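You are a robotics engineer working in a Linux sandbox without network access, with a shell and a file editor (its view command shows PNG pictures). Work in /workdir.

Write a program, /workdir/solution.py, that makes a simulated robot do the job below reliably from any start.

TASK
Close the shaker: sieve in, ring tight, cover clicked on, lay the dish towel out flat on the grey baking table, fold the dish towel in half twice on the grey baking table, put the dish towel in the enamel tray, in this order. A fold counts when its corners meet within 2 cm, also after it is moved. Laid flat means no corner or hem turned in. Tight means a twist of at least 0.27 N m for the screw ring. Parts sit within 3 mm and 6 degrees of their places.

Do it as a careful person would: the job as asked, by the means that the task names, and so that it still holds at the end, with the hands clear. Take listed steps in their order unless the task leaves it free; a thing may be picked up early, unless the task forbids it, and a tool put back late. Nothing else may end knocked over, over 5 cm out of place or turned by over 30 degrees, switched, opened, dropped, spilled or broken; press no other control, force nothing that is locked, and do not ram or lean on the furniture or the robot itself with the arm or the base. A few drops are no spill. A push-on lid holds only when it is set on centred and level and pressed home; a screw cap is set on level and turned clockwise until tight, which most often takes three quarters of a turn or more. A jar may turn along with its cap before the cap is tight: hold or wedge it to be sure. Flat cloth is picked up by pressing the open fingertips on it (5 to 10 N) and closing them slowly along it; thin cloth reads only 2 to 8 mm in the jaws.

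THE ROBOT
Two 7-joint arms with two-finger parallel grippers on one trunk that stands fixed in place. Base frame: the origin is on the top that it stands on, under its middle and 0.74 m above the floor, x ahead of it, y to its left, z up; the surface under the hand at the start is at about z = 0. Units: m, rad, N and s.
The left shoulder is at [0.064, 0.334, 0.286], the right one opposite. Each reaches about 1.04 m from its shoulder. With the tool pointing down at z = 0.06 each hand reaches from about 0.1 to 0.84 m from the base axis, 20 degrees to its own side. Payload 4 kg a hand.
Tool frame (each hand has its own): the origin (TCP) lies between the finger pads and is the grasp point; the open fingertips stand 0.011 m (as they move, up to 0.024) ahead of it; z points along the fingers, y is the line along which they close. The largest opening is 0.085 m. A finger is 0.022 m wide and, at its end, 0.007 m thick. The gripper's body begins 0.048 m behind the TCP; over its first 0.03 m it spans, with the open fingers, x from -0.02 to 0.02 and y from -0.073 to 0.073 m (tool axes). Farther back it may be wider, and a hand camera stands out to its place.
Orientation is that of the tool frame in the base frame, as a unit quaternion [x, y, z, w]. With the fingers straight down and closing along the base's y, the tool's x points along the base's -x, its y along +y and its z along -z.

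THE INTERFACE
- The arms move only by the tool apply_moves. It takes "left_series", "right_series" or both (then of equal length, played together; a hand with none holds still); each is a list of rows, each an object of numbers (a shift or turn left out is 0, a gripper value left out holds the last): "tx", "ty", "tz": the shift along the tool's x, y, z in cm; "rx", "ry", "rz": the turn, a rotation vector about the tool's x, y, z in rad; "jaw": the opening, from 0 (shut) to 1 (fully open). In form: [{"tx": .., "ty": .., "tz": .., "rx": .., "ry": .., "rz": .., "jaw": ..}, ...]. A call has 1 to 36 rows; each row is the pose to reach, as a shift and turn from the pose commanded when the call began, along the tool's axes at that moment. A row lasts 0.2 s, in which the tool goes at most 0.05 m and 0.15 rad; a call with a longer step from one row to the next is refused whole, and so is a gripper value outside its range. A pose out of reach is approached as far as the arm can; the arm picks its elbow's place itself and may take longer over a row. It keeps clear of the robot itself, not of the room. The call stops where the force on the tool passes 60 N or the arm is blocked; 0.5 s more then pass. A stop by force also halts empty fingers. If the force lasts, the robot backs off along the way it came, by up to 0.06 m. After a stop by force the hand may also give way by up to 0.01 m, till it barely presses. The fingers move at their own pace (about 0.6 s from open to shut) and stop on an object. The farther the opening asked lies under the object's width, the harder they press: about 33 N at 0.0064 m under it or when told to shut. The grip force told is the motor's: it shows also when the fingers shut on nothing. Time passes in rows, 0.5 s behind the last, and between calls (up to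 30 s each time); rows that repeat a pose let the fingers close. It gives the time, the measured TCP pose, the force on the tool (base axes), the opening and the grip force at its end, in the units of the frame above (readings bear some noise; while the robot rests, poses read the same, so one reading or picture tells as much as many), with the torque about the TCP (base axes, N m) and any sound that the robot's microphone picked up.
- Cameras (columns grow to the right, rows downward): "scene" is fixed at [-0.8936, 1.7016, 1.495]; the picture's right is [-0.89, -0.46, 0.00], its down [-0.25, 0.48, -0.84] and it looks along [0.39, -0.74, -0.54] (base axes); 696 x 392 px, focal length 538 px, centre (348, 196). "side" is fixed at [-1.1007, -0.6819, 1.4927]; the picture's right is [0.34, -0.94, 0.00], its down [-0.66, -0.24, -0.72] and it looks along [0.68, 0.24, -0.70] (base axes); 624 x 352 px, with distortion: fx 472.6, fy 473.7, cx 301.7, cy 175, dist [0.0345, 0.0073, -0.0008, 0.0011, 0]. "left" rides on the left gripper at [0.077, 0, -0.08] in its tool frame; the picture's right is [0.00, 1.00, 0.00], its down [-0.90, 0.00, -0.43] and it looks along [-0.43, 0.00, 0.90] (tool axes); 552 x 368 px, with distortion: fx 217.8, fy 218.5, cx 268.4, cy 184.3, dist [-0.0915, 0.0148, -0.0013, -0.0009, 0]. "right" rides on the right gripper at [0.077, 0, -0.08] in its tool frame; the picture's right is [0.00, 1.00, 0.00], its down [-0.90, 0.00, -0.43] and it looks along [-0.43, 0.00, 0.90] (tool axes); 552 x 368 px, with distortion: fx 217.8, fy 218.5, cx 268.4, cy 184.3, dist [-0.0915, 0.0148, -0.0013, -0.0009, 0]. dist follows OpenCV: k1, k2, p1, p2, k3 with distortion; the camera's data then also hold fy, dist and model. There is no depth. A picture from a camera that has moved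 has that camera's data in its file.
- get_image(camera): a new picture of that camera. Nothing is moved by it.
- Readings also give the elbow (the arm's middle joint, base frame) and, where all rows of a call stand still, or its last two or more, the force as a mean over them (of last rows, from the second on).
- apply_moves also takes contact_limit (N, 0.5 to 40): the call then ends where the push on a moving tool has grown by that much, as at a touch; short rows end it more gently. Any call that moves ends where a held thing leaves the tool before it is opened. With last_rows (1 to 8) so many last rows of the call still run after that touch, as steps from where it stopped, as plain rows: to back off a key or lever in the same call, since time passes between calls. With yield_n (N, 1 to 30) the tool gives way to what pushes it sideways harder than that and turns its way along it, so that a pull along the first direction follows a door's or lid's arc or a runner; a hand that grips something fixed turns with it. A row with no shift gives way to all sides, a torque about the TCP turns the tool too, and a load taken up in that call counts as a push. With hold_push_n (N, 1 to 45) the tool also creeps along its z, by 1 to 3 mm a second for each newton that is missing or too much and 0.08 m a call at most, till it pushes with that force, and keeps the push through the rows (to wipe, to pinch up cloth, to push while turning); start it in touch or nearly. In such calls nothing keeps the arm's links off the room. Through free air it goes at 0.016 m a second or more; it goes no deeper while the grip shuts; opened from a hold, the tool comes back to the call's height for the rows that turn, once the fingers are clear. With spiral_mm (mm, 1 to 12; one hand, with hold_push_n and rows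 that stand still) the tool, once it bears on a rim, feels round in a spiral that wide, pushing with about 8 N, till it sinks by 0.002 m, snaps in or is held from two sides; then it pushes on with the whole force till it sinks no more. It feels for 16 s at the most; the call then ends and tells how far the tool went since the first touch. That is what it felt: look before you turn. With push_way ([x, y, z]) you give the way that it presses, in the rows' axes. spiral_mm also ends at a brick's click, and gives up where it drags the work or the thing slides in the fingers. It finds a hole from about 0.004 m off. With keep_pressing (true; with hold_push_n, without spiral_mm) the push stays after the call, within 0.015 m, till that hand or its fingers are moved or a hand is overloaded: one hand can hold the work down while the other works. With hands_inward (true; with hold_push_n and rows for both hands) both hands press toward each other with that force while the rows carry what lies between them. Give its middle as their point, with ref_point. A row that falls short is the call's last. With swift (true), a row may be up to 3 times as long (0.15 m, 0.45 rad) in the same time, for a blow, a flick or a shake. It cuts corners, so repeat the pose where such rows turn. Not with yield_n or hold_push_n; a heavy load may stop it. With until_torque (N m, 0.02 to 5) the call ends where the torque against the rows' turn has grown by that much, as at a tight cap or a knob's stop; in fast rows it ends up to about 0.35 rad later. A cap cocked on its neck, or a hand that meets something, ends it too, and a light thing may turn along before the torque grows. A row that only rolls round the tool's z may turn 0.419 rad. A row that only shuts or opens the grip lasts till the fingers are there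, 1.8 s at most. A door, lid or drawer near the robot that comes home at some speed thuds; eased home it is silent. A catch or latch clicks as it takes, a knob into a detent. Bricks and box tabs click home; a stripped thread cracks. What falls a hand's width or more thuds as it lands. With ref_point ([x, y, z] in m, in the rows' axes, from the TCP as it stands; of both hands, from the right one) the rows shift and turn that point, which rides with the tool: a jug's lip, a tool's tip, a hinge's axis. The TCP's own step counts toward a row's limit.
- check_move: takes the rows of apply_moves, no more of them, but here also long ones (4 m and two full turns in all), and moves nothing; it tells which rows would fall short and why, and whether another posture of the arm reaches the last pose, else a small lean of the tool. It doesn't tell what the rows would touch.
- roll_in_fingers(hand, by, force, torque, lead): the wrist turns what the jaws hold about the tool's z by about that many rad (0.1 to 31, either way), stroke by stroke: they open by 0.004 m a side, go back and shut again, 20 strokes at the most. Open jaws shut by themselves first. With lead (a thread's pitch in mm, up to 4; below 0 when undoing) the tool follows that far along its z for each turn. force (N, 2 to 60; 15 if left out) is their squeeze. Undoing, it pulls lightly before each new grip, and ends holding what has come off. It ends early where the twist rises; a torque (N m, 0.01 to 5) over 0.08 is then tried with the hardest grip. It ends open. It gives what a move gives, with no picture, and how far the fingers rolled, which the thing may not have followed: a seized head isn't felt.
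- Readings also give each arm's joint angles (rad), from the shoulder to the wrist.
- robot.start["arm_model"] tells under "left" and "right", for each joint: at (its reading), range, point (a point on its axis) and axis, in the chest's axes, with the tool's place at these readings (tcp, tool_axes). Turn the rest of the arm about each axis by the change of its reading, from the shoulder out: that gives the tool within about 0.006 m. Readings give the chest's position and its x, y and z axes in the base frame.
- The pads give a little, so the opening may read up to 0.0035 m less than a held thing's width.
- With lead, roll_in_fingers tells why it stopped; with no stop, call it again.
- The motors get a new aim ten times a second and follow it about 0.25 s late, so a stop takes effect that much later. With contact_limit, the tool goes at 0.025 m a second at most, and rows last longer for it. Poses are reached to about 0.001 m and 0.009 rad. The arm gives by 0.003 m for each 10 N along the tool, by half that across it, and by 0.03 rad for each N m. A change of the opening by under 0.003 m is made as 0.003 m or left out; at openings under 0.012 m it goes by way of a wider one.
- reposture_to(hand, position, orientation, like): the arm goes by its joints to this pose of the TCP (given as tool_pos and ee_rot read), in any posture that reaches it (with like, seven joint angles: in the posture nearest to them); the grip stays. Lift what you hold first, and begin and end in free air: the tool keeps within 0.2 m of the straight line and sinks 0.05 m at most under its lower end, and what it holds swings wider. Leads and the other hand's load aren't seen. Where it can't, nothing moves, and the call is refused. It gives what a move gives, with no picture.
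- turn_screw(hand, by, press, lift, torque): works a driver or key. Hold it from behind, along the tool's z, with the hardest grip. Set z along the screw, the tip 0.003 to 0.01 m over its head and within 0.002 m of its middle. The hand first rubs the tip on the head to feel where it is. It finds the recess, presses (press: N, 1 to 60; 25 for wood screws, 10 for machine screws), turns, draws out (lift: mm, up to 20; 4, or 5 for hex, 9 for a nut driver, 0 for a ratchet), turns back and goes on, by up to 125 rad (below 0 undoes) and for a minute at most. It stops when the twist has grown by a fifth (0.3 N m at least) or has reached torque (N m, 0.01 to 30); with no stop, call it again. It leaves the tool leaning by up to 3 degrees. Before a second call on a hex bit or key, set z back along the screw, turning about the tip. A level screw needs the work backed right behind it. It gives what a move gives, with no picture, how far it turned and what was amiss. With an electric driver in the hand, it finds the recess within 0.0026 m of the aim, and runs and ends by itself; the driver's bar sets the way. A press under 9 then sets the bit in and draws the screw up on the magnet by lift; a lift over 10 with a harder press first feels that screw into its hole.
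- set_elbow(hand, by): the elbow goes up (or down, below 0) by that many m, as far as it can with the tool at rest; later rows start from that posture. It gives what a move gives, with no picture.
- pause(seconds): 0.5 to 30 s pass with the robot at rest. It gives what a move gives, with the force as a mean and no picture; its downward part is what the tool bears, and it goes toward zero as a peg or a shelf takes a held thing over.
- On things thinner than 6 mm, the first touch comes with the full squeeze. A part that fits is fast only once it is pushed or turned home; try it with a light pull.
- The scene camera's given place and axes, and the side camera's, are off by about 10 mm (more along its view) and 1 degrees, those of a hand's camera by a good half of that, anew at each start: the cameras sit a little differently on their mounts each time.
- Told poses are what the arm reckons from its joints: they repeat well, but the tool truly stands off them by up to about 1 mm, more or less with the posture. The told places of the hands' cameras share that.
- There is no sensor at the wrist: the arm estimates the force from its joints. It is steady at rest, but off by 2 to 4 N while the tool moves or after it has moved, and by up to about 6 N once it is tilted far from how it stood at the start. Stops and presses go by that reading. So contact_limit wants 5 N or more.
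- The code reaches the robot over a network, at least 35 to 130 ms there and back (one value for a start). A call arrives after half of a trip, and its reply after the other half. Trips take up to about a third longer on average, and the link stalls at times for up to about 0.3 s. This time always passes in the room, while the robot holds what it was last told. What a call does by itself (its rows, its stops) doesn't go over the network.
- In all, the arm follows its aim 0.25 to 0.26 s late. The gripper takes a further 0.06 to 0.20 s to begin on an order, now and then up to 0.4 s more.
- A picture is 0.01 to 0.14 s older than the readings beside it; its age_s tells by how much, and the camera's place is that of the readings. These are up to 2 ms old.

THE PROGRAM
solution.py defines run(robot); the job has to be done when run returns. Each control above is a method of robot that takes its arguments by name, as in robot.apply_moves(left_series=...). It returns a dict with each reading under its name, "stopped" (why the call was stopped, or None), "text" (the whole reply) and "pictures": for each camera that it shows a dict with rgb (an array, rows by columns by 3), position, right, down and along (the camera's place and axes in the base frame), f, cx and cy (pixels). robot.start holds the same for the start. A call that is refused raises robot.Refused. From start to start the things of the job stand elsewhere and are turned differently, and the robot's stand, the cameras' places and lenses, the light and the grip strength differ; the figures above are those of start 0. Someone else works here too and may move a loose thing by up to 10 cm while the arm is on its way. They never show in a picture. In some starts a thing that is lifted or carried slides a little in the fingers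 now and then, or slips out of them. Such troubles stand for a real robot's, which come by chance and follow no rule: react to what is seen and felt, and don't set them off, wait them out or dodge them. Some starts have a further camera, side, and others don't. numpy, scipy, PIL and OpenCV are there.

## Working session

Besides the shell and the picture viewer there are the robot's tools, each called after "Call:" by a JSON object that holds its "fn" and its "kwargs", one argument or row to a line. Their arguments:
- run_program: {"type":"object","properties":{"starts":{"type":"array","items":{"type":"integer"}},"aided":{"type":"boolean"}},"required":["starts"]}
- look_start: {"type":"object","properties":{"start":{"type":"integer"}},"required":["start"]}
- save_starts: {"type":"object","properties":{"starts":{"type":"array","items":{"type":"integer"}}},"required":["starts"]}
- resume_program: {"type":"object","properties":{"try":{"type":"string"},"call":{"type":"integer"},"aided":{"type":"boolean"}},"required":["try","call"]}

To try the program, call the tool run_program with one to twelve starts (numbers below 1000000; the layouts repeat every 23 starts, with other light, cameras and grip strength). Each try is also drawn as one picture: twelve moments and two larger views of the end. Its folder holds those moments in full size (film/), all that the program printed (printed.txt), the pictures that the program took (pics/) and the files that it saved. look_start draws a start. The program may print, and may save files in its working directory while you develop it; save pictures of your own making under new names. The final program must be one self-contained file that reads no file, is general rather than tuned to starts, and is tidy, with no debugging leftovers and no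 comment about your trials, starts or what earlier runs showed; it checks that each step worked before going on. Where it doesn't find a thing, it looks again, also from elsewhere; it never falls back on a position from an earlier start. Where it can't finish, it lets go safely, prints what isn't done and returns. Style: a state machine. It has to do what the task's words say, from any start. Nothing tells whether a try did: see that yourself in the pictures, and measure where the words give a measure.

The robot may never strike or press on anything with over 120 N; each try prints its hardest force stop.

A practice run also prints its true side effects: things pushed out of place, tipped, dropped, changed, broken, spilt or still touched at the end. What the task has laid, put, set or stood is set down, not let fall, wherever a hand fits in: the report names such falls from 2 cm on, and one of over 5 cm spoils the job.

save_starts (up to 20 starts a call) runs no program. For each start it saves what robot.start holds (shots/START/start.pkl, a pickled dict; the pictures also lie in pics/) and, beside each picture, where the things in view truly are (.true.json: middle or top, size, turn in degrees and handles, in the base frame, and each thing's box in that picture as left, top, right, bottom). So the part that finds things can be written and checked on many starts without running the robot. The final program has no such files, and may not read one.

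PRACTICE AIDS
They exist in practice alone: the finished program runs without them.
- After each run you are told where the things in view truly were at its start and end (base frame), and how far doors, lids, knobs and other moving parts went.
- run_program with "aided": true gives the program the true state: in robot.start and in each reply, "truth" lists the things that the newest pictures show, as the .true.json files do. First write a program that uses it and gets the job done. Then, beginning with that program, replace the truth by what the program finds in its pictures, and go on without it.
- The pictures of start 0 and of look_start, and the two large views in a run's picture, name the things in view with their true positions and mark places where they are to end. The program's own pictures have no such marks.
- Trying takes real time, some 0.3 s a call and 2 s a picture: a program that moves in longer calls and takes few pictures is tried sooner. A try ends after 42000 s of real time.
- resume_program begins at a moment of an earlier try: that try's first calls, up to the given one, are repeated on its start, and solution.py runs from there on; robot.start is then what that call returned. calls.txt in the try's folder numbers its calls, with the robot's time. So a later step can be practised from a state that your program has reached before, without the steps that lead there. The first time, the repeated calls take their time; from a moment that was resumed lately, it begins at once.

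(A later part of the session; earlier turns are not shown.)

```bash
cd /workdir; cat src/d_shaker.py
```

```text
# ---------------------------------------------------------------- closing the shaker

def upright(axis):
    """The turn that takes the vertical to this axis."""
    return turned(unit(np.cross(Z, axis)) * math.acos(min(1.0, axis[2])))


def grip_place(part, base, axis, axes):
    """Where the TCP stands when the lowest corners of the pads are at the part's grip height."""
    width, height = part.grip
    lean = axes[:, 0] @ axis
    crossing = -np.clip(0.014 * lean, -0.007, 0.007)
    return base + axis * (height + (0.011 - abs(crossing)) * abs(lean)) - axes @ [crossing, 0, tip_ahead(width)]


class Shaker:
    """The right hand fetches the parts; the left one holds the can while they are screwed and pressed on."""

    CARRY = 0.175               # height of the TCP above everything on the board
    PLAY = 0.022                # how much wider than a part the jaws come down
    TWIST = 0.45                # N m, with a margin over what counts as tight
    LEFT_REST = vec(0.45, 0.40, 0.25), down(0.25 * PI, 0.5)

    def __init__(self, arms, eyes):
        self.arms, self.eyes = arms, eyes
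        self.board, self.can = None, None
        self.loose = {}                     # poses of the parts that lie about
        self.stack = {CAN: 0}               # the can and the parts on it, with the heights of their undersides
        self.carried = None                 # the part in the right hand and its pose in the tool's frame
        self.turned = 0                     # how far the ring has been screwed on
        self.tried = []                     # the parts, places and hand axes of grips that came to nothing
        self.way_out = None                 # how the left hand gets away from the can that it holds

    # -- seeing

    def find_board(self):
        for spot in ((0.27, 0.0), (0.45, -0.3), (0.3, -0.6), (0.5, 0.1)):
            self.arms.reposture('right', vec(*spot, 0.23), down(heading(spot - SHOULDER['right'][:2]) + 1.15 * PI, LOOK_DOWN))
            view = self.eyes.look('right')
            board = Board.rough(view)
            if board:
                return board, view
        raise Failed('the board with the shaker was not found')

    def prepare(self):
        """Find the board and calibrate both cameras on it, then find the parts."""
        self.arms.reposture('left', *self.LEFT_REST)
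        left = [self.eyes.look('left')]
        self.board, first = self.find_board()
        views = [first] + self.views_round(((0.12, -0.02, 0.18), 1.85, 0.55), ((0, -0.1, 0.19), 1.5, LOOK_DOWN),
                                           ((-0.01, -0.04, 0.2), 1.1, 0.3))
        self.board = calibrate(views)
        self.arms.travel('right', self.board.centre + vec(0.03, -0.1, 0.2), down(1.4 * PI, LOOK_DOWN))
        for offset, yaw, pitch in (((0.2, 0.02, 0.17), 0.1, 0.6), ((0.22, -0.03, 0.12), 0, 1.2)):
            left.append(self.eyes.look_from('left', self.board.centre + offset, down(yaw * PI, pitch)))
        calibrate(left, self.board)
        self.arms.travel('left', *self.LEFT_REST)
        self.find_parts(views + [self.eyes.look('right')])

    def views_round(self, *stations):
        load = self.carried and self.carried[0].solid(*self.carried[1])
        return [self.eyes.look_from('right', self.board.centre + offset, down(yaw * PI, pitch), load)
                for offset, yaw, pitch in stations]

    def survey(self, turn=0):
        """Look over the board and its surroundings anew."""
        self.rise()
        stations = [((0.13, -0.03, 0.2), 1.5, LOOK_DOWN), ((0, -0.04, 0.2), 1.3, LOOK_DOWN), ((0.06, -0.12, 0.2), 1.5, LOOK_DOWN)]
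        wider = [((0.2, 0.08, 0.22), 1.5, 0.3), ((0.2, -0.17, 0.22), 1.5, LOOK_DOWN)]
        self.find_parts(self.views_round(*(wider if turn else []), *stations), 0.21 + 0.09 * turn)

    def find_parts(self, views, reach=0.21):
        """Find the can, by what is or might be on top of it, and then the loose parts."""
        places = grid(self.board.centre, reach, 0.003)
        self.can, self.loose = None, {}
        feet, axes = CAN.resting(self.board, places)
        tops = [*self.stack.items(), *[(p, p.lands) for p in PARTS if p not in self.stack][:1]]
        score, pose = max((search(top, views, feet + Z * height, axes, lambda _: (0.003, 0.003)) for top, height in tops),
                          key=lambda fit: fit[0])
        if score < 0.25:
            return
        self.can = CAN.resting(self.board, pose[0])[0]
        for part in (RING, COVER, SIEVE):
            if part not in self.stack and not (self.carried and part is self.carried[0]):
                others = self.others(part).items()
                free = np.all([norm((places - base)[:, :2]) > part.radius + other.radius - 0.006 for other, (base, _) in others], axis=0)
                score, pose = search(part, views, *part.resting(self.board, places[free]), lambda base: part.slack(self.board, base),
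                                     [other.solid(*pose) for other, pose in others])
                if score > 0.25:
                    self.loose[part] = pose

    def others(self, part):
        return {CAN: (self.can, Z), **{p: pose for p, pose in self.loose.items() if p is not part}}

    def locate(self, part):
        """Make sure that the can's place is known; tells whether this part's is."""
        for turn in range(2):
            if self.can is None or not (part is CAN or part in self.loose):
                self.survey(turn)
        if self.can is None:
            raise Failed('the can was not found')
        return part in self.loose

    def sight(self, part, base, axis, view, solids=(), reach=0.012):
        """Where a part is that should be near this pose, as one picture shows it; None if it is not there."""
        bases = grid(base, reach, 0.001) + Z * base[2]
        scores = part.evidence(bases, np.tile(axis, (len(bases), 1)), [view], solids)
        slack = (0.002, 0.003 if axis[2] > 0.998 else 0.01)
        base, axis, share = part.fit(bases[scores.argmax()], axis, [view], solids, (2.5, 1.5, 1.5), slack)
        say('sight', part.name, base, 'score %.2f share %.2f' % (scores.max(), share), 'true', (thing(self.arms, part) or {}).get('centre'))  # DEV
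        return (base, axis) if scores.max() > 0.25 and share > 0.55 and scores.max() * share > 0.22 else None

    def sight_can(self, view, solids=()):
        """Update the can's place from a picture of its top; tells whether it is still there."""
        top, height = list(self.stack.items())[-1]
        pose = self.sight(top, self.can + Z * height, Z, view, solids)
        self.can = pose and at_height(pose[0], self.can[2])
        return pose is not None

    def sight_held(self):
        """Update where the carried part, which may have slid, is in the fingers; gives the view and the part's hull."""
        part, (offset, axis) = self.carried
        view, place, frame = self.eyes.look('right'), self.arms.place('right'), self.arms.axes('right')
        base, seen, share = max((part.fit(place + frame @ offset - Z * slid, frame @ axis, [view], (), (6, 3, 2, 1.5), (0.008, 0.02))
                                 for slid in (0, 0.008)), key=lambda fit: fit[2])
        say('held', part.name, frame.T @ (base - place), 'was', offset, frame.T @ seen, share)  # DEV
        if share > 0.6:
            self.carried = part, (frame.T @ (base - place), axis)
        return view, part.solid(base, seen)

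    def look_down_on_can(self):
        axes = down(1.25 * PI, LOOK_DOWN)
        self.rise()
        return self.eyes.look_from('right', self.can + Z * 0.165 - unit(axes[:, 0] * [1, 1, 0]) * 0.04, axes)

    def see_can(self):
        """Look straight down on the can, and search for it if it has been moved."""
        for _ in range(3):
            self.locate(CAN)
            if self.sight_can(self.look_down_on_can()):
                return
        raise Failed('the can cannot be made out')

    # -- planning

    def room(self, position, axes, width, part=None):
        """Least distance of a hand from the can, the loose parts other than `part`, the board and the table."""
        centres, radii = hand_spheres(position, axes, width)
        gaps = [centres[:, 2] + 0.008, np.hypot(np.maximum(self.board.beyond(centres)[0], 0),
                                                np.maximum(centres[:, 2] - BOARD_TOP, 0)) + 0.008]
        for other, (base, axis) in self.others(part).items():
            if other is not part:
                top = base[2] + (0.11 if other is CAN else other.height + other.radius * norm(axis[:2]))
                gaps.append(np.hypot(np.maximum(norm((centres - base)[:, :2]) - other.radius, 0),
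                                     np.maximum(centres[:, 2] - top, 0)))
        return (np.min(gaps, axis=0) - radii).min()

    def plan_grip(self, part, base, axis, usual=False):
        """A way to the part: high point, hover point, grip point and the hand's axes. None if there is none."""
        plans, width = [], part.grip[0] + self.PLAY
        for yaw in np.arange(0.75, 2.3, 1 / 12) * PI:
            for pitch in (LOOK_DOWN,) if usual else (LOOK_DOWN, 0.2, 0.65, 0, 0.9):
                axes = upright(axis) @ down(yaw, pitch)
                goal = grip_place(part, base, axis, axes)
                hover = goal + axis * 0.045
                tried = sum(np.trace(axes.T @ old) > 2.85 for kind, _, old in self.tried if kind is part)
                for back in (0, 0.12):
                    high = at_height(hover - axes[:, 2] * back, self.CARRY)
                    room = min(self.room(p, axes, width, part) for p in (goal, hover, 0.7 * hover + 0.3 * high, 0.3 * hover + 0.7 * high))
                    wrist = goal - axes[:, 2] * 0.3
                    crowding = max(0, 0.2 - norm((wrist - SHOULDER['left'])[:2]))
                    cost = (abs(yaw - 1.45 * PI) * 0.3 + (pitch != LOOK_DOWN) * 0.6 + abs(axes[2, 1]) * 3
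                            + max(0, 0.008 - room) * 300 + crowding * 15 + tried + back * (1 if crowding == 0 else -1))
                    if room > 0.004:
                        plans.append((cost, high, hover, goal, axes))
        for _, high, hover, goal, axes in sorted(plans, key=lambda plan: plan[0])[:30]:
            if self.arms.reaches('right', to(high, axes, width), to(hover), to(goal)):
                say('grip plan', part.name, 'cost %.2f' % _, 'z', axes[:, 2], 'x', axes[:, 0], 'room', self.room(goal, axes, width, part))  # DEV
                return high, hover, goal, axes
        return None

    # -- handling

    def rise(self):
        place = self.arms.place('right')
        if place[2] < self.CARRY - 0.01:
            self.arms.move('right', to(at_height(place, self.CARRY)))

    def to_hub(self):
        self.rise()
        self.unwind()
        self.arms.travel('right', self.board.centre + vec(0.05, -0.05, self.CARRY), down(1.4 * PI, LOOK_DOWN))

    def unwind(self):
        """Give the right arm a plain posture again if its wrist has gone round the far side of its straight pose."""
        for place in ((0.3, 0, 0.24), (0.42, -0.1, 0.3), (0.45, -0.35, 0.35)):
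            if abs(self.arms.reading['right_joint angles'][4]) > 1.3:
                with contextlib.suppress(Failed):
                    self.arms.move('right', to(place))
                with contextlib.suppress(Failed):
                    self.arms.reposture('right', place, down(1.25 * PI, 0.2))

    def check_hold(self):
        part = self.carried[0]
        if not part.grip[0] - 0.005 < self.arms.width('right') < 2 * part.radius + 0.003:
            self.carried = None
            raise Failed(f'the {part.name} is not in the jaws')

    def pick(self, part):
        """Take a part up from where it lies."""
        arms, (base, axis) = self.arms, self.loose[part]
        self.unwind()
        plan = self.plan_grip(part, base, axis)
        if plan is None:
            self.to_hub()
            plan = self.plan_grip(part, base, axis)
        if plan is None:
            del self.loose[part]
            raise Failed(f'no grip on the {part.name} is within reach')
        high, hover, goal, axes = plan
        del self.loose[part]
        confirmed = any(kind is part and norm(place - base) < 0.003 for kind, place, _ in self.tried)
        self.tried.append((part, base, axes))
        arms.move('right', to(high, axes, part.grip[0] + self.PLAY), to(hover))
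        pose = self.sight(part, base, axis, self.eyes.look('right'), [CAN.solid(self.can, Z)], 0.006)
        if pose is None and not confirmed:
            arms.move('right', to(high))
            raise Failed(f'the {part.name} is not where it lay')
        base, axis = pose or (base, axis)
        goal = grip_place(part, base, axis, axes)
        arms.move('right', to(goal + axis * 0.02))
        if arms.feel('right', goal - arms.place('right'), 9) and norm(arms.place('right') - goal) > 0.003:
            arms.move('right', to(hover), to(high))
            raise Failed(f'the fingers came down on the {part.name}')
        arms.go({'right': to(goal, width=part.grip[0] + 0.005)}, {'right': to(width=part.grip[0] - 0.006), 'rows': 2})
        frame = arms.axes('right')
        self.carried = part, (frame.T @ (base - arms.place('right')) * [1, 0, 1], unit(frame.T @ axis * [1, 0, 1]))
        self.check_hold()
        arms.move('right', to(hover), to(high))
        self.unwind()
        self.check_hold()
        self.tried.pop()

    def put_aside(self):
        """Set the carried part down flat on a free spot."""
        arms, (part, held) = self.arms, self.carried
        self.locate(CAN)
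        spots = grid(self.board.centre, 0.2, 0.01)
        beyond = self.board.beyond(spots)[0]
        spots = spots[(beyond < -0.02) | (beyond > part.radius + 0.02)]
        free = np.min([norm((spots - base)[:, :2]) - other.radius * (2 if other is CAN else 1)
                       for other, (base, _) in self.others(part).items()], axis=0)
        cramped = np.maximum(0.46 - norm((spots - SHOULDER['right'])[:, :2]), 0)
        cost = norm(spots - self.board.centre - X * 0.04) - 4 * np.minimum(free, 0.065) + 5 * cramped + (spots[:, 0] < 0.09)
        pitch = math.atan2(held[1][0], -held[1][2])
        self.rise()
        arms.move('right', to(self.board.centre + vec(0.05, -0.04, self.CARRY), down(1.45 * PI, pitch)))
        for spot in spots[np.argsort(cost)[:40:2]]:
            base = part.resting(self.board, spot)[0]
            for yaw in (1.5, 1.25, 1.75, 1.0):
                axes = down(yaw * PI, pitch)
                goal = base - axes @ held[0]
                way = to(at_height(goal, self.CARRY), axes), to(goal + Z * 0.016)
                if self.room(goal, axes, part.grip[0] + self.PLAY, part) > 0.006 and arms.reaches('right', *way):
                    arms.move('right', *way)
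                    self.check_hold()
                    arms.feel('right', -Z * 0.022)
                    self.let_go()
                    self.loose[part] = base, Z
                    return
        raise Failed(f'there is no free spot for the {part.name}')

    def let_go(self):
        self.arms.leave({'right': to(width=self.arms.width('right') + 0.014), 'rows': 3})
        self.carried = None
        self.arms.leave({'right': to(at_height(self.arms.place('right'), self.CARRY))})

    def fetch(self, part):
        """Take a part up in the usual grip, in which the camera looks down its axis."""
        for _ in range(3):
            level = self.loose[part][1][2] > 0.998
            self.pick(part)
            axis = self.carried[1][1]
            if level and abs(math.atan2(axis[0], -axis[2]) - LOOK_DOWN) < 0.05 and abs(self.arms.width('right') - part.grip[0]) < 0.003:
                return
            self.put_aside()
        raise Failed(f'the {part.name} could not be gripped squarely')

    def set_on(self):
        """Set the carried part on the can."""
        arms, part = self.arms, self.carried[0]

        def held():
            return arms.axes('right') @ self.carried[1][0]

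        for yaw in (1.25, 1.5, 1.1, 1.35):
            self.locate(CAN)
            axes = down(yaw * PI, LOOK_DOWN)
            stand = self.can + Z * 0.115 - unit(axes[:, 0] * [1, 1, 0]) * 0.062 - axes @ self.carried[1][0]
            arms.move('right', to(at_height(arms.place('right'), self.CARRY)), to(at_height(stand, self.CARRY), axes), to(stand), to())
            self.check_hold()
            view, load = self.sight_held()
            if not self.sight_can(view, [load]):
                continue
            goal = self.can + Z * part.lands - held()
            above = goal + Z * (0.025 if part is RING else 0.014)
            arms.move('right', to(at_height(goal, stand[2])), to(above))
            arms.settle('right', above, axes)
            touched = arms.feel('right', goal - arms.place('right') - Z * 0.009)
            if arms.place('right')[2] > goal[2] + 0.003:
                self.sight_held()
            short = (arms.place('right') + held() - self.can)[2] - part.lands
            say('set', part.name, touched, 'short', short, 'off', (arms.place('right') - goal)[:2], 'true', thing(arms, part), thing(arms, 'shaker can'))  # DEV
            if touched and short < 0.004:
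                return self.let_go()
        raise Failed(f'the {part.name} does not go on')

    def mount(self, part):
        """Fetch a part, set it on the can and see that it sits there. If it lies nowhere else, it may be there already."""
        if part in self.stack:
            return self.see_can()
        if self.locate(part):
            self.fetch(part)
            self.set_on()
        base, _, share = part.fit(self.can + Z * part.lands, Z, [self.look_down_on_can()], (), (4, 2, 1.5), (0.005, 0.003))
        say('sits', part.name, base - self.can - Z * part.lands, share, 'true', thing(self.arms, part), thing(self.arms, 'shaker can'))  # DEV
        if share < 0.7 or norm((base - self.can)[:2]) > 0.005:
            raise Failed(f'the {part.name} does not sit on the can')
        self.stack[part] = part.lands

    def hold_can(self):
        """The left hand takes the can low down from the side."""
        arms, ways = self.arms, []
        self.arms.move('right', to(at_height(arms.place('right'), self.CARRY + 0.02), down(1.1 * PI, 0.2)))
        arms.travel('left', self.can + vec(0.17, 0.03, 0.14), down(0.05 * PI, 1.1), OPEN)
        for angle in (0, -0.15, 0.2, -0.3, 0.4, 0.7, -0.5, 1.0):
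            axes, out = down(angle, 1.4), turned(Z * angle)[:, 0]
            goal = at_height(self.can + out * 0.004, 0.046)
            way = [goal + out * 0.1 + Z * 0.05, goal + out * 0.065 + Z * 0.003, goal]
            room = min(self.room(p, axes, OPEN, CAN) for p in way + [(way[1] + goal) / 2])
            ways.append((max(0, 0.012 - room), len(ways), way, axes))
        for lack, _, way, axes in sorted(ways):
            if lack < 0.009 and arms.reaches('left', *[to(p, axes) for p in way]):
                arms.move('left', *[to(p, axes) for p in way[:2]])
                if arms.feel('left', way[2] - arms.place('left'), 10) and norm(arms.place('left') - way[2]) > 0.01:
                    arms.move('left', to(way[1]), to(way[0]))
                    raise Failed('the left hand met something on its way to the can')
                arms.go({'left': to(way[2], width=0.062), 'rows': 2}, {'left': to(width=0.046), 'rows': 2})
                self.way_out = way[1::-1]
                if abs(arms.width('left') - 2 * CAN.radius) > 0.004:
                    raise Failed('the left hand missed the can')
                if not self.sight_can(self.eyes.look('right')):
                    raise Failed('the can is not in sight')
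                return
        raise Failed('the left hand cannot reach the can')

    def release_can(self):
        if self.way_out:
            self.arms.leave({'left': to(width=OPEN), 'rows': 3})
            self.arms.move('left', *[to(p) for p in self.way_out])
            self.way_out = None
        self.arms.travel('left', *self.LEFT_REST)

    # -- steps

    def put_sieve_in(self):
        self.mount(SIEVE)

    def screw_ring_on(self):
        arms = self.arms
        self.mount(RING)
        self.hold_can()
        goal = self.can + Z * (RING.seat + 0.006 + tip_ahead(RING.grip[0]))
        arms.move('right', to(goal + Z * 0.04, down(PI), 0.078), to(goal))
        arms.settle('right', goal, down(PI))
        for _ in range(2):
            text = arms.call('roll_in_fingers', hand='right', by=12, force=20, torque=self.TWIST, lead=3)['text']
            self.turned += number_after('fingers rolled:', text)
            self.stack[RING] = RING.seat
            say('true', thing(arms, RING), thing(arms, 'shaker can'))  # DEV
            if 'torque asked' in text:
                break
        arms.leave({'right': to(width=0.08)})
        arms.leave({'right': to(at_height(goal, self.CARRY))})
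        self.eyes.look('left')  # DEV
        self.release_can()
        if 'torque asked' not in text or self.turned < 3:
            raise Failed('the ring did not come tight')

    def click_cover_on(self):
        arms = self.arms
        self.mount(COVER)
        self.hold_can()
        axes = down(1.1 * PI)
        home = self.can + Z * (COVER.seat + COVER.height + tip_ahead(0.016))
        arms.move('right', to(home + Z * 0.04, axes, 0.016), to(home + Z * 0.014))
        arms.feel('right', -Z * 0.018)
        snapped = self.press_home()
        short = (arms.place('right') - home)[2]
        arms.leave({'right': to(at_height(home, self.CARRY))})
        self.eyes.look('left')  # DEV
        say('pressed', snapped, short, 'true', thing(arms, COVER), thing(arms, 'shaker can'))  # DEV
        self.release_can()
        if not snapped and short > 0.001:
            raise Failed('the cover did not click on')

    def press_home(self):
        """Press harder and harder, up to 55 N; tells whether the cover was heard to snap."""
        for push in (20, 36, 45, 50, 55):
            if push <= 45:
                reply = self.arms.call('apply_moves', right_series=[{}] * 6, hold_push_n=push)
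            else:
                further = np.clip(0.03 * (push - self.arms.force('right')[2]), 0, 0.2)
                reply = self.arms.call('apply_moves', right_series=[{'tz': float(further)}] * 3)
            if any(word in reply['text'] for word in ('snap', 'click')):
                return True
        return False

    def recover(self):
        """After a failure: nothing in the hands, both clear of the can, and nothing taken for known."""
        if self.board is None:
            return
        if self.carried and self.arms.width('right') < self.carried[0].grip[0] - 0.005:
            self.carried = None
        self.arms.leave({'right': to(at_height(self.arms.place('right'), max(self.CARRY, self.arms.place('right')[2])))})
        self.release_can()
        self.unwind()
        self.can = None
        if self.carried:
            self.put_aside()
            self.can = None


def number_after(label, text):
    return float(text.split(label)[1].split()[0]) if label in text else 0.0
```

```bash
cd /workdir; cat src/a_base.py src/b_view.py
```

```text
"""Close a shaker, then lay out, fold and put away a dish towel, with two arms and their hand cameras."""
import collections
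import contextlib
import itertools
import math
import os, pickle, time  # DEV

import cv2
import numpy as np
from scipy.interpolate import CubicHermiteSpline
from scipy.ndimage import gaussian_filter1d, minimum_filter1d
from scipy.optimize import least_squares
from scipy.spatial.transform import Rotation as Rot

PI = math.pi
X, Y, Z = np.eye(3)
HANDS = ('left', 'right')
SIDE = {'left': 1, 'right': -1}
OTHER = {'left': 'right', 'right': 'left'}
SHOULDER = {h: np.array([0.06, 0.33 * SIDE[h], 0.286]) for h in HANDS}
OPEN = 0.085                    # widest opening of the jaws
LOOK_DOWN = 0.44                # pitch of a hand whose camera looks straight down
WALL_X, WALL_Y = 0.73, -0.925
CUPBOARD_X, CUPBOARD_Z = 0.405, 0.745
_log = []  # DEV
def say(*a):  # DEV
    if not _log: _log.append(open('log.txt', 'a', buffering=1))  # DEV
    print(*[np.round(x, 4).tolist() if isinstance(x, (np.ndarray, float)) else x for x in a], file=_log[0])  # DEV


class Failed(Exception):
    """A step did not work out; the state machine decides what follows."""


class Parted(Failed):
    """A move ended because something that the fingers touched has left them."""


# ---------------------------------------------------------------- geometry

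def vec(*values):
    return np.array(values, float)


def norm(v):
    return np.linalg.norm(v, axis=-1)


def unit(v):
    return np.asarray(v, float) / np.maximum(norm(v), 1e-12)[..., None]


def turned(rotvec):
    return Rot.from_rotvec(rotvec).as_matrix()


def at_height(p, z):
    return vec(p[0], p[1], z)


def heading(v):
    return math.atan2(v[1], v[0])


def wrapped(angle, period=2 * PI):
    return (angle + period / 2) % period - period / 2


def down(yaw, pitch=0.0):
    """Fingers down. At yaw pi the camera is on the +x side; pitch leans the fingers toward the camera."""
    return turned(Z * yaw) @ np.diag([-1.0, 1.0, -1.0]) @ turned(Y * pitch)


def inward(hand, pitch, swing=0.0):
    """Fingers leaning toward the other arm with the camera beneath; swing points them toward +x."""
    return down(PI + SIDE[hand] * (PI / 2 + swing), -pitch)


def tip_ahead(width):
    """How far the fingertips stand ahead of the TCP at an opening."""
    return 0.011 + 0.013 * (1 - (width / OPEN) ** 2)


def to(position=None, axes=None, width=None):
    """One hand's part of a key pose; what is left out stays as it is."""
    return None if position is None else np.array(position, float), axes, width


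def hand_spheres(position, axes, width):
    """Centres and radii of spheres that stand for the fingers, the gripper, its camera and the wrist."""
    tip, half = tip_ahead(width), width / 2
    finger = [(half + 0.0035, tip - 0.003, 0.003), (half + 0.005, tip - 0.016, 0.005),
              (half + 0.009, tip - 0.034, 0.008), (0.6 * half + 0.036, -0.06, 0.013)]
    balls = [(x * max(0.004, 0.011 - r), y * s, z, r) for y, z, r in finger for x in (-1, 1) for s in (-1, 1)]
    balls += [(0, 0, -0.075, 0.03), (0, 0, -0.11, 0.042), (0, 0, -0.2, 0.05), (0, 0, -0.31, 0.055),
              (0.077, 0, -0.085, 0.025), (0.06, 0, -0.17, 0.04)]
    balls = np.array(balls)
    return position + balls[:, :3] @ axes.T, balls[:, 3]


def room_clearance(position, axes):
    """Distance of a hand's body from the table, the walls and the cupboard."""
    centres, radii = hand_spheres(position, axes, 0.04)
    x, y, z = centres[-10:].T
    cupboard = np.hypot(np.maximum(CUPBOARD_X - x, 0), np.maximum(CUPBOARD_Z - z, 0))
    return (np.min([cupboard, WALL_X - x, y - WALL_Y, z], axis=0) - radii[-10:]).min()


# ---------------------------------------------------------------- motion

class Chain:
    """Kinematics of one arm, used to choose plain elbow-up postures."""

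    def __init__(self, start, hand):
        model, chest = start['arm_model'][hand], np.array(start['chest position'])
        self.at, self.range = np.array(model['at']), np.array(model['range'])
        self.points, self.axes = np.array(model['point']) + chest, unit(model['axis'])
        self.tcp = np.array(model['tcp']) + chest
        self.tool = Rot.from_matrix(np.array(model['tool_axes']).T).as_matrix()

    def forward(self, joints):
        axes, shift = np.eye(3), np.zeros(3)
        for point, step in zip(self.points, turned(self.axes * (joints - self.at)[:, None])):
            shift, axes = shift + axes @ (point - step @ point), axes @ step
        return axes @ self.tcp + shift, axes @ self.tool

    def posture(self, position, axes):
        def misfit(joints):
            p, r = self.forward(joints)
            return np.r_[(p - position) * 10, Rot.from_matrix(r.T @ axes).as_rotvec() * 3,
                         joints * [0, 0.002, 0.02, 0, 0.004, 0, 0.002]]

        low, high = self.range[:, 0] + 0.05, self.range[:, 1] - 0.05
        low[5] = 0.05
        base = heading(position - self.points[0]) * self.axes[0][2]
        seeds = [np.clip([base, 0.5, 0, 1.6, 0, 1.0, roll], low + 0.01, high - 0.01) for roll in (0, 2, -2)]
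        return min((least_squares(misfit, q, bounds=(low, high)) for q in seeds), key=lambda fit: fit.cost).x


class Arms:
    """Moves both hands through key poses given in the base frame, and keeps the newest readings."""

    def __init__(self, robot):
        self.robot, self.reading = robot, robot.start
        self.calls, self.truth = 0, robot.start.get('truth')  # DEV
        if 'arm_model' not in robot.start: robot.start['arm_model'] = pickle.load(open('/workdir/shots/0/start.pkl', 'rb'))['arm_model']; robot.start.setdefault('chest position', [0, 0, 0.2858])  # DEV
        self.chain = {h: Chain(robot.start, h) for h in HANDS}

    def place(self, hand):
        return np.array(self.reading[hand + '_tool_pos'])

    def axes(self, hand):
        return Rot.from_quat(self.reading[hand + '_ee_rot']).as_matrix()

    def width(self, hand):
        return self.reading[hand + '_gripper_width']

    def force(self, hand):
        return np.array(self.reading[hand + '_force'])

    def call(self, control, **arguments):
        t0 = time.time(); self.calls += 1  # DEV
        try:
            reply = getattr(self.robot, control)(**arguments)
        except self.robot.Refused as refusal:
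            say(self.calls, control, 'REFUSED', refusal)  # DEV
            raise Failed(f'{control} was refused: {refusal}') from None
        if 'left_tool_pos' in reply:
            self.reading = reply
            say(self.calls, control[:5], 't=%.1f(%d)' % (reply['time'], time.time() - t0), *['%s %s F%s w%.4f g%d' % (h[0], np.round(self.place(h), 4).tolist(), reply[h + '_force'], self.width(h), reply[h + '_gripper_force']) for h in HANDS if h + '_series' in arguments or arguments.get('hand') == h])  # DEV
            [say('    |', l[:200]) for l in reply['text'].split('\n') if not l.startswith(('time:', 'left_', 'right_', 'chest', 'left joints', 'right joints', 'stops so'))]  # DEV
        if control == 'check_move' and 'short' in reply['text']: say(self.calls, 'check', reply['text'][:150])  # DEV
        if reply.get('truth'): self.truth = reply['truth']  # DEV
        return reply

    def series(self, hand, poses):
        """Rows for apply_moves that lead through these poses."""
        origin, frame = self.place(hand), self.axes(hand)
        rows = []
        for position, axes, width in poses:
            change = np.r_[frame.T @ (position - origin) * 100, Rot.from_matrix(frame.T @ axes).as_rotvec()]
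            rows.append(dict(zip(('tx', 'ty', 'tz', 'rx', 'ry', 'rz'), change.tolist())))
            if width is not None:
                rows[-1]['jaw'] = float(np.clip(width / OPEN, 0, 1))
        return rows

    def path(self, keys, step, soft):
        """One pose per row and hand. Corners are rounded over `soft` rows, else the ends are eased."""
        hands = [h for h in HANDS if any(h in key for key in keys)]
        now = {h: (self.place(h), self.axes(h)) for h in hands}
        poses = {h: [] for h in hands}
        for index, key in enumerate(keys):
            legs, count = {}, key.get('rows', 1)
            for h in hands:
                (p, r), (q, s, width) = now[h], key.get(h, to())
                now[h] = q, s = p if q is None else q, r if s is None else s
                legs[h] = p, r, q - p, Rot.from_matrix(r.T @ s).as_rotvec(), width
                count = max(count, math.ceil(max(norm(q - p) / step, norm(legs[h][3]) / 0.135)))
            shares = [1.0] * count
            if not soft and count >= 3 and index == len(keys) - 1:
                shares[-1:] = [0.7, 0.3]
            if not soft and count >= 3 and index == 0:
                shares[:1] = [0.3, 0.7]
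            for u in np.cumsum(shares) / sum(shares):
                for h, (p, r, shift, turn, width) in legs.items():
                    poses[h].append((p + shift * u, r @ turned(turn * u), width))
        for h in hands if soft else ():
            padded = [(self.place(h), self.axes(h), None)] * (soft - 1) + poses[h] + poses[h][-1:] * (soft - 1)
            windows = [padded[i:i + soft] for i in range(len(padded) - soft + 1)]
            poses[h] = [(np.mean([p for p, _, _ in w], axis=0),
                         Rot.from_matrix([r for _, r, _ in w]).mean().as_matrix(), w[0][2]) for w in windows]
        return poses

    def go(self, *keys, step=0.046, soft=0, **options):
        """Move through key poses, each a dict of hand: to(...), with 'rows' for its least duration."""
        poses = self.path(keys, step, soft)
        for h, rows in poses.items():
            least = min(0.008, room_clearance(self.place(h), self.axes(h)) - 0.002)
            if min(room_clearance(p, r) for p, r, _ in rows) < least:
                raise Failed(f'the {h} hand would come too near the furniture')
        count = len(next(iter(poses.values())))
        size = math.ceil(count / math.ceil(count / 36))
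        for first in range(0, count, size):
            rows = {h + '_series': self.series(h, poses[h][first:first + size]) for h in poses}
            reply = self.call('apply_moves', **rows, **options)
            if 'out of reach' in reply['text']:
                raise Failed('a pose was out of reach')
            if reply['stopped'] and 'as was asked' not in reply['text']:
                raise (Parted if 'left the tool' in reply['text'] else Failed)(reply['stopped'])
            if reply['stopped']:
                break
        return reply

    def move(self, hand, *keys, **options):
        return self.go(*[{hand: key} for key in keys], **options)

    def grip(self, hand, width, rows=2):
        return self.go({hand: to(width=width), 'rows': rows})

    def leave(self, *keys, **options):
        """Move with fingers that are not meant to keep what they touch."""
        for _ in range(3):
            with contextlib.suppress(Parted):
                return self.go(*keys, **options)
        return self.go(*keys, **options)

    def settle(self, hand, position, axes):
        """Take out what is left of the arm's following error."""
        if norm((self.place(hand) - position)[:2]) > 0.0005:
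            self.go({hand: to(position, axes), 'rows': 2})

    def feel(self, hand, shift, limit=6):
        """Move slowly until the hand or its load touches something; tells whether it did."""
        return bool(self.move(hand, to(self.place(hand) + shift), step=0.004, contact_limit=limit)['stopped'])

    def reaches(self, hand, *keys):
        poses = self.path([{hand: key} for key in keys], 1.0, 0)[hand]
        if min(room_clearance(p, r) for p, r, _ in poses) < 0.008:
            return False
        poses = poses[::-1][::math.ceil(len(poses) / 12)][::-1] if len(poses) > 36 else poses
        return 'fall short' not in self.call('check_move', **{hand + '_series': self.series(hand, poses)})['text']

    def reposture(self, hand, position, axes):
        position = np.array(position, float)
        self.call('reposture_to', hand=hand, position=position.tolist(),
                  orientation=Rot.from_matrix(axes).as_quat().tolist(),
                  like=self.chain[hand].posture(position, axes).tolist())

    def travel(self, hand, position, axes, width=None):
        """Go through free air: straight if the arm can, else by its joints."""
        if self.reaches(hand, to(position, axes, width)):
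            self.move(hand, to(position, axes, width))
        else:
            self.reposture(hand, position, axes)
            if width is not None:
                self.grip(hand, width)


# ---------------------------------------------------------------- pictures

class Camera:
    """What is learnt about a camera: its offset from the told pose (own axes) and how it renders grey."""

    def __init__(self):
        self.mount, self.grey = np.zeros(6), None


class View:
    """One picture, with its geometry and its colours relative to the grey table."""

    def __init__(self, picture, camera, tool=None, load=None):
        self.camera, self.tool, self.load = camera, tool, load
        self.told = np.array(picture['position'], float)
        self.told_axes = Rot.from_matrix(np.column_stack([picture[k] for k in ('right', 'down', 'along')])).as_matrix()
        self.focal = vec(picture['f'], picture.get('fy', picture['f']))
        self.centre = vec(picture['cx'], picture['cy'])
        self.dist = np.array(picture.get('dist', np.zeros(5)), float)
        rgb = picture['rgb'].astype(np.float32)
        level = rgb.mean(axis=2)
        bright = (level >= np.median(level)) & (rgb.max(axis=2) < 250)
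        if camera.grey is None:
            camera.grey = np.median(rgb[bright] / level[bright, None], axis=0)
        self.rgb = rgb / (camera.grey * np.median(level[bright])).astype(np.float32)
        red, green, blue = cv2.split(cv2.GaussianBlur(self.rgb, (0, 0), 0.6))
        self.level = (red + green + blue) / 3
        self.redness = np.log((red + 0.06) / (green + 0.06))
        self.yellowness = np.log((green + 0.06) / (blue + 0.06))
        self.colour = cv2.merge([self.level, 1.5 * (red - green), 1.5 * (green - blue)])

    @property
    def place(self):
        return self.told + self.told_axes @ self.camera.mount[:3]

    @property
    def axes(self):
        return self.told_axes @ turned(self.camera.mount[3:])

    def project(self, points):
        local = (points - self.place) @ self.axes
        flat = local[..., :2] / np.maximum(local[..., 2:], 1e-3)
        x, y = np.moveaxis(flat / np.maximum(norm(flat) / 2, 1)[..., None], -1, 0)
        k1, k2, p1, p2, k3 = self.dist
        r2 = x * x + y * y
        scale = 1 + r2 * (k1 + r2 * (k2 + r2 * k3))
        return np.stack([x * scale + 2 * p1 * x * y + p2 * (r2 + 2 * x * x),
                         y * scale + 2 * p2 * x * y + p1 * (r2 + 2 * y * y)], axis=-1) * self.focal + self.centre

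    def rays(self, pixels):
        matrix = np.array([[self.focal[0], 0, self.centre[0]], [0, self.focal[1], self.centre[1]], [0, 0, 1]])
        flat = cv2.undistortPoints(np.array(pixels, float).reshape(-1, 1, 2), matrix, self.dist).reshape(-1, 2)
        return unit(np.c_[flat, np.ones(len(flat))] @ self.axes.T)

    def on_plane(self, pixels, height):
        rays = self.rays(pixels)
        return self.place + rays * ((height - self.place[2]) / np.minimum(rays[:, 2:], -1e-3))

    def clear(self, solids=(), margin=3):
        """1 where the picture is hidden neither by the hand's fingers and load nor by the hull of one of the solids."""
        mask = np.ones(self.level.shape, np.uint8)
        solids = list(solids)
        if self.tool is not None:
            position, axes, width = self.tool
            tip, half = tip_ahead(width), width / 2
            sections = [(0.011, half, half + 0.008, tip), (0.011, half, half + 0.012, tip - 0.036),
                        (0.019, half - 0.006, half + 0.03, tip - 0.042), (0.02, 0, 0.075, -0.055)]
            solids += [] if self.load is None else [position + self.load @ axes.T]
            for side in (-1, 1):
                rims = [[(x * s, y * side, z) for s in (-1, 1) for y in (inner, outer)] for x, inner, outer, z in sections]
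                solids += [position + np.array(a + b) @ axes.T for a, b in zip(rims, rims[1:])]
        for solid in solids:
            cv2.fillConvexPoly(mask, cv2.convexHull(np.round(self.project(solid)).astype(np.int32)), 0)
        return cv2.erode(mask, np.ones((2 * margin + 1,) * 2), borderValue=0).astype(np.float32)


def sample(image, pixels):
    """Values of an image at an array of pixel positions of any shape; 0 outside."""
    flat = pixels.reshape(-1, 2).astype(np.float32)
    grid = np.resize(flat, (-(-len(flat) // 1024), 1024, 2))
    values = cv2.remap(image, grid[..., 0], grid[..., 1], cv2.INTER_LINEAR)
    return values.reshape(-1, *image.shape[2:])[:len(flat)].reshape(pixels.shape[:-1] + image.shape[2:])


def blobs(mask, least=1):
    """The connected parts of a mask, largest first."""
    _, labels, stats, _ = cv2.connectedComponentsWithStats(mask.astype(np.uint8))
    return [labels == i + 1 for i in np.argsort(-stats[1:, cv2.CC_STAT_AREA]) if stats[i + 1, cv2.CC_STAT_AREA] >= least]


def pixels_of(mask):
    return np.argwhere(mask)[:, ::-1].astype(float)


def edge_normals(view, points, along):
    """Pixels of points on a curve, and the curve's normals in the picture (to the right of `along`, seen from above)."""
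    pixels = view.project(points)
    tangent = unit(view.project(points + along * 0.0005) - pixels)
    return pixels, np.stack([-tangent[..., 1], tangent[..., 0]], axis=-1)


def nearest_edges(image, pixels, normals, reach):
    """Offset along each normal to the best edge within reach, and its contrast. In a
    one-channel image only edges count that fall along the normal."""
    steps = np.arange(-reach - 1, reach + 1.01, 0.25)
    profile = sample(image, pixels[:, None] + steps[:, None] * normals[:, None])
    fall = profile[:, :-6] - profile[:, 6:]
    contrast, steps = norm(fall) if fall.ndim == 3 else fall, steps[3:-3]
    peak = np.pad((contrast[:, 1:-1] >= contrast[:, :-2]) & (contrast[:, 1:-1] > contrast[:, 2:]), ((0, 0), (1, 1)))
    best = np.argmax(peak * contrast * np.exp(-(steps / reach) ** 2), axis=1).clip(1, len(steps) - 2)
    before, top, after = (contrast[np.arange(len(best)), best + i] for i in (-1, 0, 1))
    shift = np.clip((before - after) / np.minimum(2 * (before - 2 * top + after), -1e-6), -0.5, 0.5)
    return steps[best] + 0.25 * shift, top * peak[np.arange(len(best)), best]


def fit_outline(guess, outline, sights, reaches, prior, faint=0.05):
    """Fit a model's outline to the edges in pictures.

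    outline(values, view) gives points, tangents and which of them show; sights are (view, image, clear mask);
    prior(values) gives further residuals. Returns the values and the share of the outline found in place."""
    values = np.array(guess, float)
    for reach in reaches:
        found, shown = [], 0
        for view, image, clear in sights:
            points, along, shows = outline(values, view)
            pixels, normals = edge_normals(view, points, along)
            offset, contrast = nearest_edges(image, pixels, normals, reach)
            shows = shows & (sample(clear, pixels) > 0.9)
            weight = np.sqrt(np.clip(contrast / (3 * faint), 0, 1)) * (contrast > faint) * shows
            found.append((view, pixels + normals * offset[:, None], normals, weight))
            shown += shows.sum()

        def misses(v):
            return np.concatenate([((view.project(outline(v, view)[0]) - edge) * normals).sum(axis=1) * weight
                                   for view, edge, normals, weight in found])

        scale = 0.25 * reach
        values = least_squares(lambda v: np.r_[np.arcsinh(misses(v) / scale) * scale, prior(v)], values,
                               x_scale=0.01, max_nfev=12).x
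    weights = np.concatenate([f[3] for f in found])
    return values, ((np.abs(misses(values)) < 0.8 * weights) & (weights > 0)).sum() / max(shown, 12)


class Eyes:
    """Takes pictures with the hand cameras."""

    def __init__(self, arms):
        self.arms, self.cameras = arms, {h: Camera() for h in HANDS}

    def look(self, hand, load=None):
        """A new view; load is the outline of what the hand holds, as points in the tool's frame."""
        picture = self.arms.call('get_image', camera=hand)['pictures'][hand]
        keep(self.arms, hand, picture, self.cameras[hand])  # DEV
        return View(picture, self.cameras[hand], (self.arms.place(hand), self.arms.axes(hand), self.arms.width(hand)), load)

    def look_from(self, hand, position, axes, load=None):
        self.arms.travel(hand, position, axes, OPEN if load is None else None)
        return self.look(hand, load)
```

```bash
cd /workdir; sed -n 1,110p src/c_parts.py; grep -h "pressed" runs/11[3]*/log.txt runs/1[01]*/log.txt | cut -c1-150 | sort | uniq | head -50; grep -h -i "snap\|click" runs/*/log.txt | cut -c1-120 | sort | uniq -c | sort -rn | head
```

```text
# ---------------------------------------------------------------- the board and the shaker's parts

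BOARD_TOP = 0.012


class Board:
    """The wooden board under the shaker. Its outline also serves to calibrate the hand cameras."""

    def __init__(self, values):
        self.values = values
        self.centre, self.axes, self.half = vec(*values[:2], 0), turned(Z * values[2]), np.array(values[3:5])

    def beyond(self, points):
        """How far points lie outside the board (below 0: inside), and the way out."""
        local = ((points - self.centre) @ self.axes)[..., :2]
        corner = 0.012
        excess = np.abs(local) - self.half + corner
        way = np.where((excess > 0).any(axis=-1, keepdims=True), unit(np.maximum(excess, 0)),
                       excess == excess.max(axis=-1, keepdims=True)) * np.sign(local)
        distance = norm(np.maximum(excess, 0)) + np.minimum(excess.max(axis=-1), 0) - corner
        return distance, way @ self.axes[:, :2].T

    def outline(self, view):
        points, tangents = [], []
        for quarter in range(4):
            out, along = (self.axes @ turned(Z * quarter * PI / 2)).T[:2]
            depth, span = self.half[quarter % 2], self.half[1 - quarter % 2] - 0.018
            middle = self.centre + out * depth
            height = 0.001 if (view.told - middle) @ out > 0 else BOARD_TOP - 0.001
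            points.append(middle + Z * height + np.linspace(-span, span, 30)[:, None] * along)
            tangents.append(np.tile(along, (30, 1)))
        return np.concatenate(points), np.concatenate(tangents), np.ones(120, bool)

    @staticmethod
    def rough(view):
        """The board as the largest wood-coloured patch on the table, or None."""
        wood = (view.yellowness > 0.3) & (view.redness > 0.08) & (view.redness < view.yellowness)
        for patch in blobs(cv2.morphologyEx(wood.astype(np.uint8), cv2.MORPH_OPEN, np.ones((3, 3))), 40)[:3]:
            points = view.on_plane(pixels_of(patch), BOARD_TOP)[:, :2].astype(np.float32)
            centre, size, angle = cv2.minAreaRect(points)
            if 0.1 < min(size) and max(size) < 0.35 and -0.1 < centre[0] < WALL_X and WALL_Y < centre[1] < 0.5:
                return Board(vec(*centre, math.radians(angle), size[0] / 2, size[1] / 2))
        return None


def calibrate(views, board=None):
    """Fit the mount of the views' camera, and the board unless it is given, to the board's outline."""
    camera = views[0].camera
    start = board or next((b for b in map(Board.rough, views) if b), None)
    if start is None:
        raise Failed('the board is not in view')

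    def outline(values, view):
        camera.mount = values[:6]
        return Board(values[6:]).outline(view)

    def prior(values):
        return np.r_[values[:6] / ([0.01] * 3 + [0.02] * 3), (values[6:] - start.values) * (1e5 if board else 10)]

    sights = [(v, v.yellowness.clip(0, 0.5), v.clear(margin=12)) for v in views]
    values, share = fit_outline(np.r_[camera.mount, start.values], outline, sights, (16, 8, 4, 2), prior, 0.06)
    sights = [(v, v.colour[..., 2].copy(), v.clear(margin=5)) for v in views]
    values, share = fit_outline(values, outline, sights, (2, 1.5), prior, 0.03)
    camera.mount = values[:6]
    say('calibrate', values, share)  # DEV
    if share < 0.5:
        camera.mount = np.zeros(6)
        raise Failed("the board's outline does not fit")
    return Board(values[6:])


class Part:
    """A round part. Its pose is the middle of its underside and its axis.

    rims: (radius, height) of the circles that show as edges; foot: radius it stands on;
    grip: (width, height of the fingertips); lands, seat: its underside's height over the can's, set on and driven home."""

    def __init__(self, name, radius, height, rims, foot, grip=None, lands=0, seat=0):
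        self.name, self.radius, self.height, self.rims = name, radius, height, rims
        self.foot, self.grip, self.lands, self.seat = foot, grip, lands, seat

    def resting(self, board, points):
        """The poses in which the part lies at these places: on the board, on the table or across the edge."""
        beyond, way = board.beyond(points)
        tilt = np.full(beyond.shape, 0.4)
        for _ in range(6):
            span = self.foot + (beyond - self.height / 2 * np.sin(tilt)) / np.cos(tilt)
            tilt = np.arcsin(np.clip(BOARD_TOP / np.maximum(span, 1e-3), 0, 0.6))
        tilt = np.where((beyond > 0) & (beyond < self.foot) & (self is not CAN), tilt, 0)[..., None]
        axis = Z * np.cos(tilt) + way * np.sin(tilt)
        height = np.where(beyond[..., None] <= 0, BOARD_TOP, self.foot * np.sin(tilt))
        return (points - axis * self.height / 2) * [1, 1, 0] + Z * height, axis

    def slack(self, board, base):
        """How far the height and the tilt of a resting part may differ from what its place suggests."""
        on_edge = -0.007 < board.beyond(base)[0] < self.foot + 0.005 and self is not CAN
        return (0.004, 0.15) if on_edge else (0.001, 0.003)

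    def circle(self, base, axis, radius, height, count):
        """Points and tangents of a circle round the axis; base and axis may be arrays of poses."""
        first = unit(np.cross(Y, axis))[..., None, :]
        second = np.cross(axis[..., None, :], first)
        angles = np.linspace(0, 2 * PI, count, endpoint=False)[:, None]
        radial = first * np.cos(angles) + second * np.sin(angles)
        return (base + axis * height)[..., None, :] + radial * radius, second * np.cos(angles) - first * np.sin(angles)

    def solid(self, base, axis):
        return np.concatenate([self.circle(base, axis, self.radius, h, 12)[0] for h in (0, self.height)])

GAPS pressed (549 66 1) (539 71 5) (548 75 9) (549 70 9) 01:11 32:5 03:8 12:10 02:12 13:10 0.26
pressed False 0.0009 true {'centre': [0.195, 0.128, 0.109], 'yaw': 73.0, 'tilt': 0} {'centre': [0.195, 0.127, 0.055], 'yaw': -104.0, 'tilt': 0}
pressed True 0.0004 true {'centre': [0.194, 0.127, 0.108], 'yaw': 174.0, 'tilt': 0} {'centre': [0.194, 0.127, 0.055], 'yaw': -104.0, 'tilt': 0}
pressed True 0.0005 true {'centre': [0.197, 0.124, 0.109], 'yaw': 163.0, 'tilt': 0} {'centre': [0.197, 0.124, 0.055], 'yaw': -102.0, 'tilt': 0}
pressed True 0.0006 true {'centre': [0.194, 0.125, 0.108], 'yaw': -2.0, 'tilt': 0} {'centre': [0.194, 0.125, 0.055], 'yaw': -103.0, 'tilt': 0}
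pressed True 0.0006 true {'centre': [0.197, 0.125, 0.109], 'yaw': -36.0, 'tilt': 0} {'centre': [0.197, 0.125, 0.055], 'yaw': -103.0, 'tilt': 0}
pressed True 0.0007 true {'centre': [0.192, 0.125, 0.108], 'yaw': 78.0, 'tilt': 0} {'centre': [0.192, 0.125, 0.055], 'yaw': -102.0, 'tilt': 0}
pressed True 0.0008 true {'centre': [0.197, 0.125, 0.108], 'yaw': 169.0, 'tilt': 0} {'centre': [0.197, 0.125, 0.055], 'yaw': -103.0, 'tilt': 0}
pressed True 0.0013 true {'centre': [0.194, 0.128, 0.109], 'yaw': -29.0, 'tilt': 0} {'centre': [0.194, 0.128, 0.055], 'yaw': -103.0, 'tilt': 0}
     13     | heard: snap
      2     s.prepare(); s.put_sieve_in(); s.screw_ring_on(); s.click_cover_on(); print('done')
      1   File "solution.py", line 996, in click_cover_on
```

```bash
cd /workdir; cat runs/112_start309/printed.txt; tail -60 runs/112_start309/calls.txt | cut -c1-200; ls runs/112_start309 runs/112_start309/pics | tail -30
```

```text
cover, at 237 s: the cover did not click on
cover, at 290 s: the can cannot be made out
cover, at 358 s: the cover did not click on
cover, at 408 s: the can cannot be made out
Not done: cover clicked on, towel laid flat, first fold, second fold, towel in the tray
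182 330.1 s check_move
183 332.0 s apply_moves
184 336.4 s apply_moves
185 338.9 s apply_moves
186 339.0 s get_image
187 340.4 s apply_moves
188 342.2 s apply_moves
189 344.1 s apply_moves
190 345.9 s apply_moves
191 347.7 s apply_moves
192 348.9 s apply_moves
193 350.1 s apply_moves
194 351.1 s apply_moves
195 351.9 s apply_moves
196 353.9 s apply_moves
197 355.4 s apply_moves
198 355.5 s check_move
199 358.4 s apply_moves
200 359.2 s apply_moves
201 359.4 s check_move
202 360.2 s apply_moves
203 360.3 s check_move
204 363.3 s apply_moves
205 363.4 s get_image
206 363.6 s check_move
207 365.8 s apply_moves
208 365.9 s get_image
209 366.1 s check_move
210 368.4 s apply_moves
211 368.5 s get_image
212 373.7 s check_move
213 376.1 s apply_moves
214 376.2 s get_image
215 376.5 s check_move
216 378.8 s apply_moves
217 378.9 s get_image
218 379.1 s check_move
219 381.3 s apply_moves
220 381.4 s get_image
221 381.6 s check_move
222 383.9 s apply_moves
223 384.1 s get_image
224 389.5 s check_move
225 391.9 s apply_moves
226 392.1 s get_image
227 392.3 s check_move
228 394.6 s apply_moves
229 394.8 s get_image
230 394.9 s check_move
231 397.2 s apply_moves
232 397.3 s get_image
233 397.5 s check_move
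234 399.8 s apply_moves
235 399.9 s get_image
236 405.5 s check_move
237 407.9 s apply_moves
238 408.0 s get_image
239 409.0 s apply_moves
240 409.1 s check_move
241 409.9 s apply_moves
runs/112_start309:
calls.txt
film.png
printed.txt
solution.pyls: cannot access 'runs/112_start309/pics': No such file or directory
```

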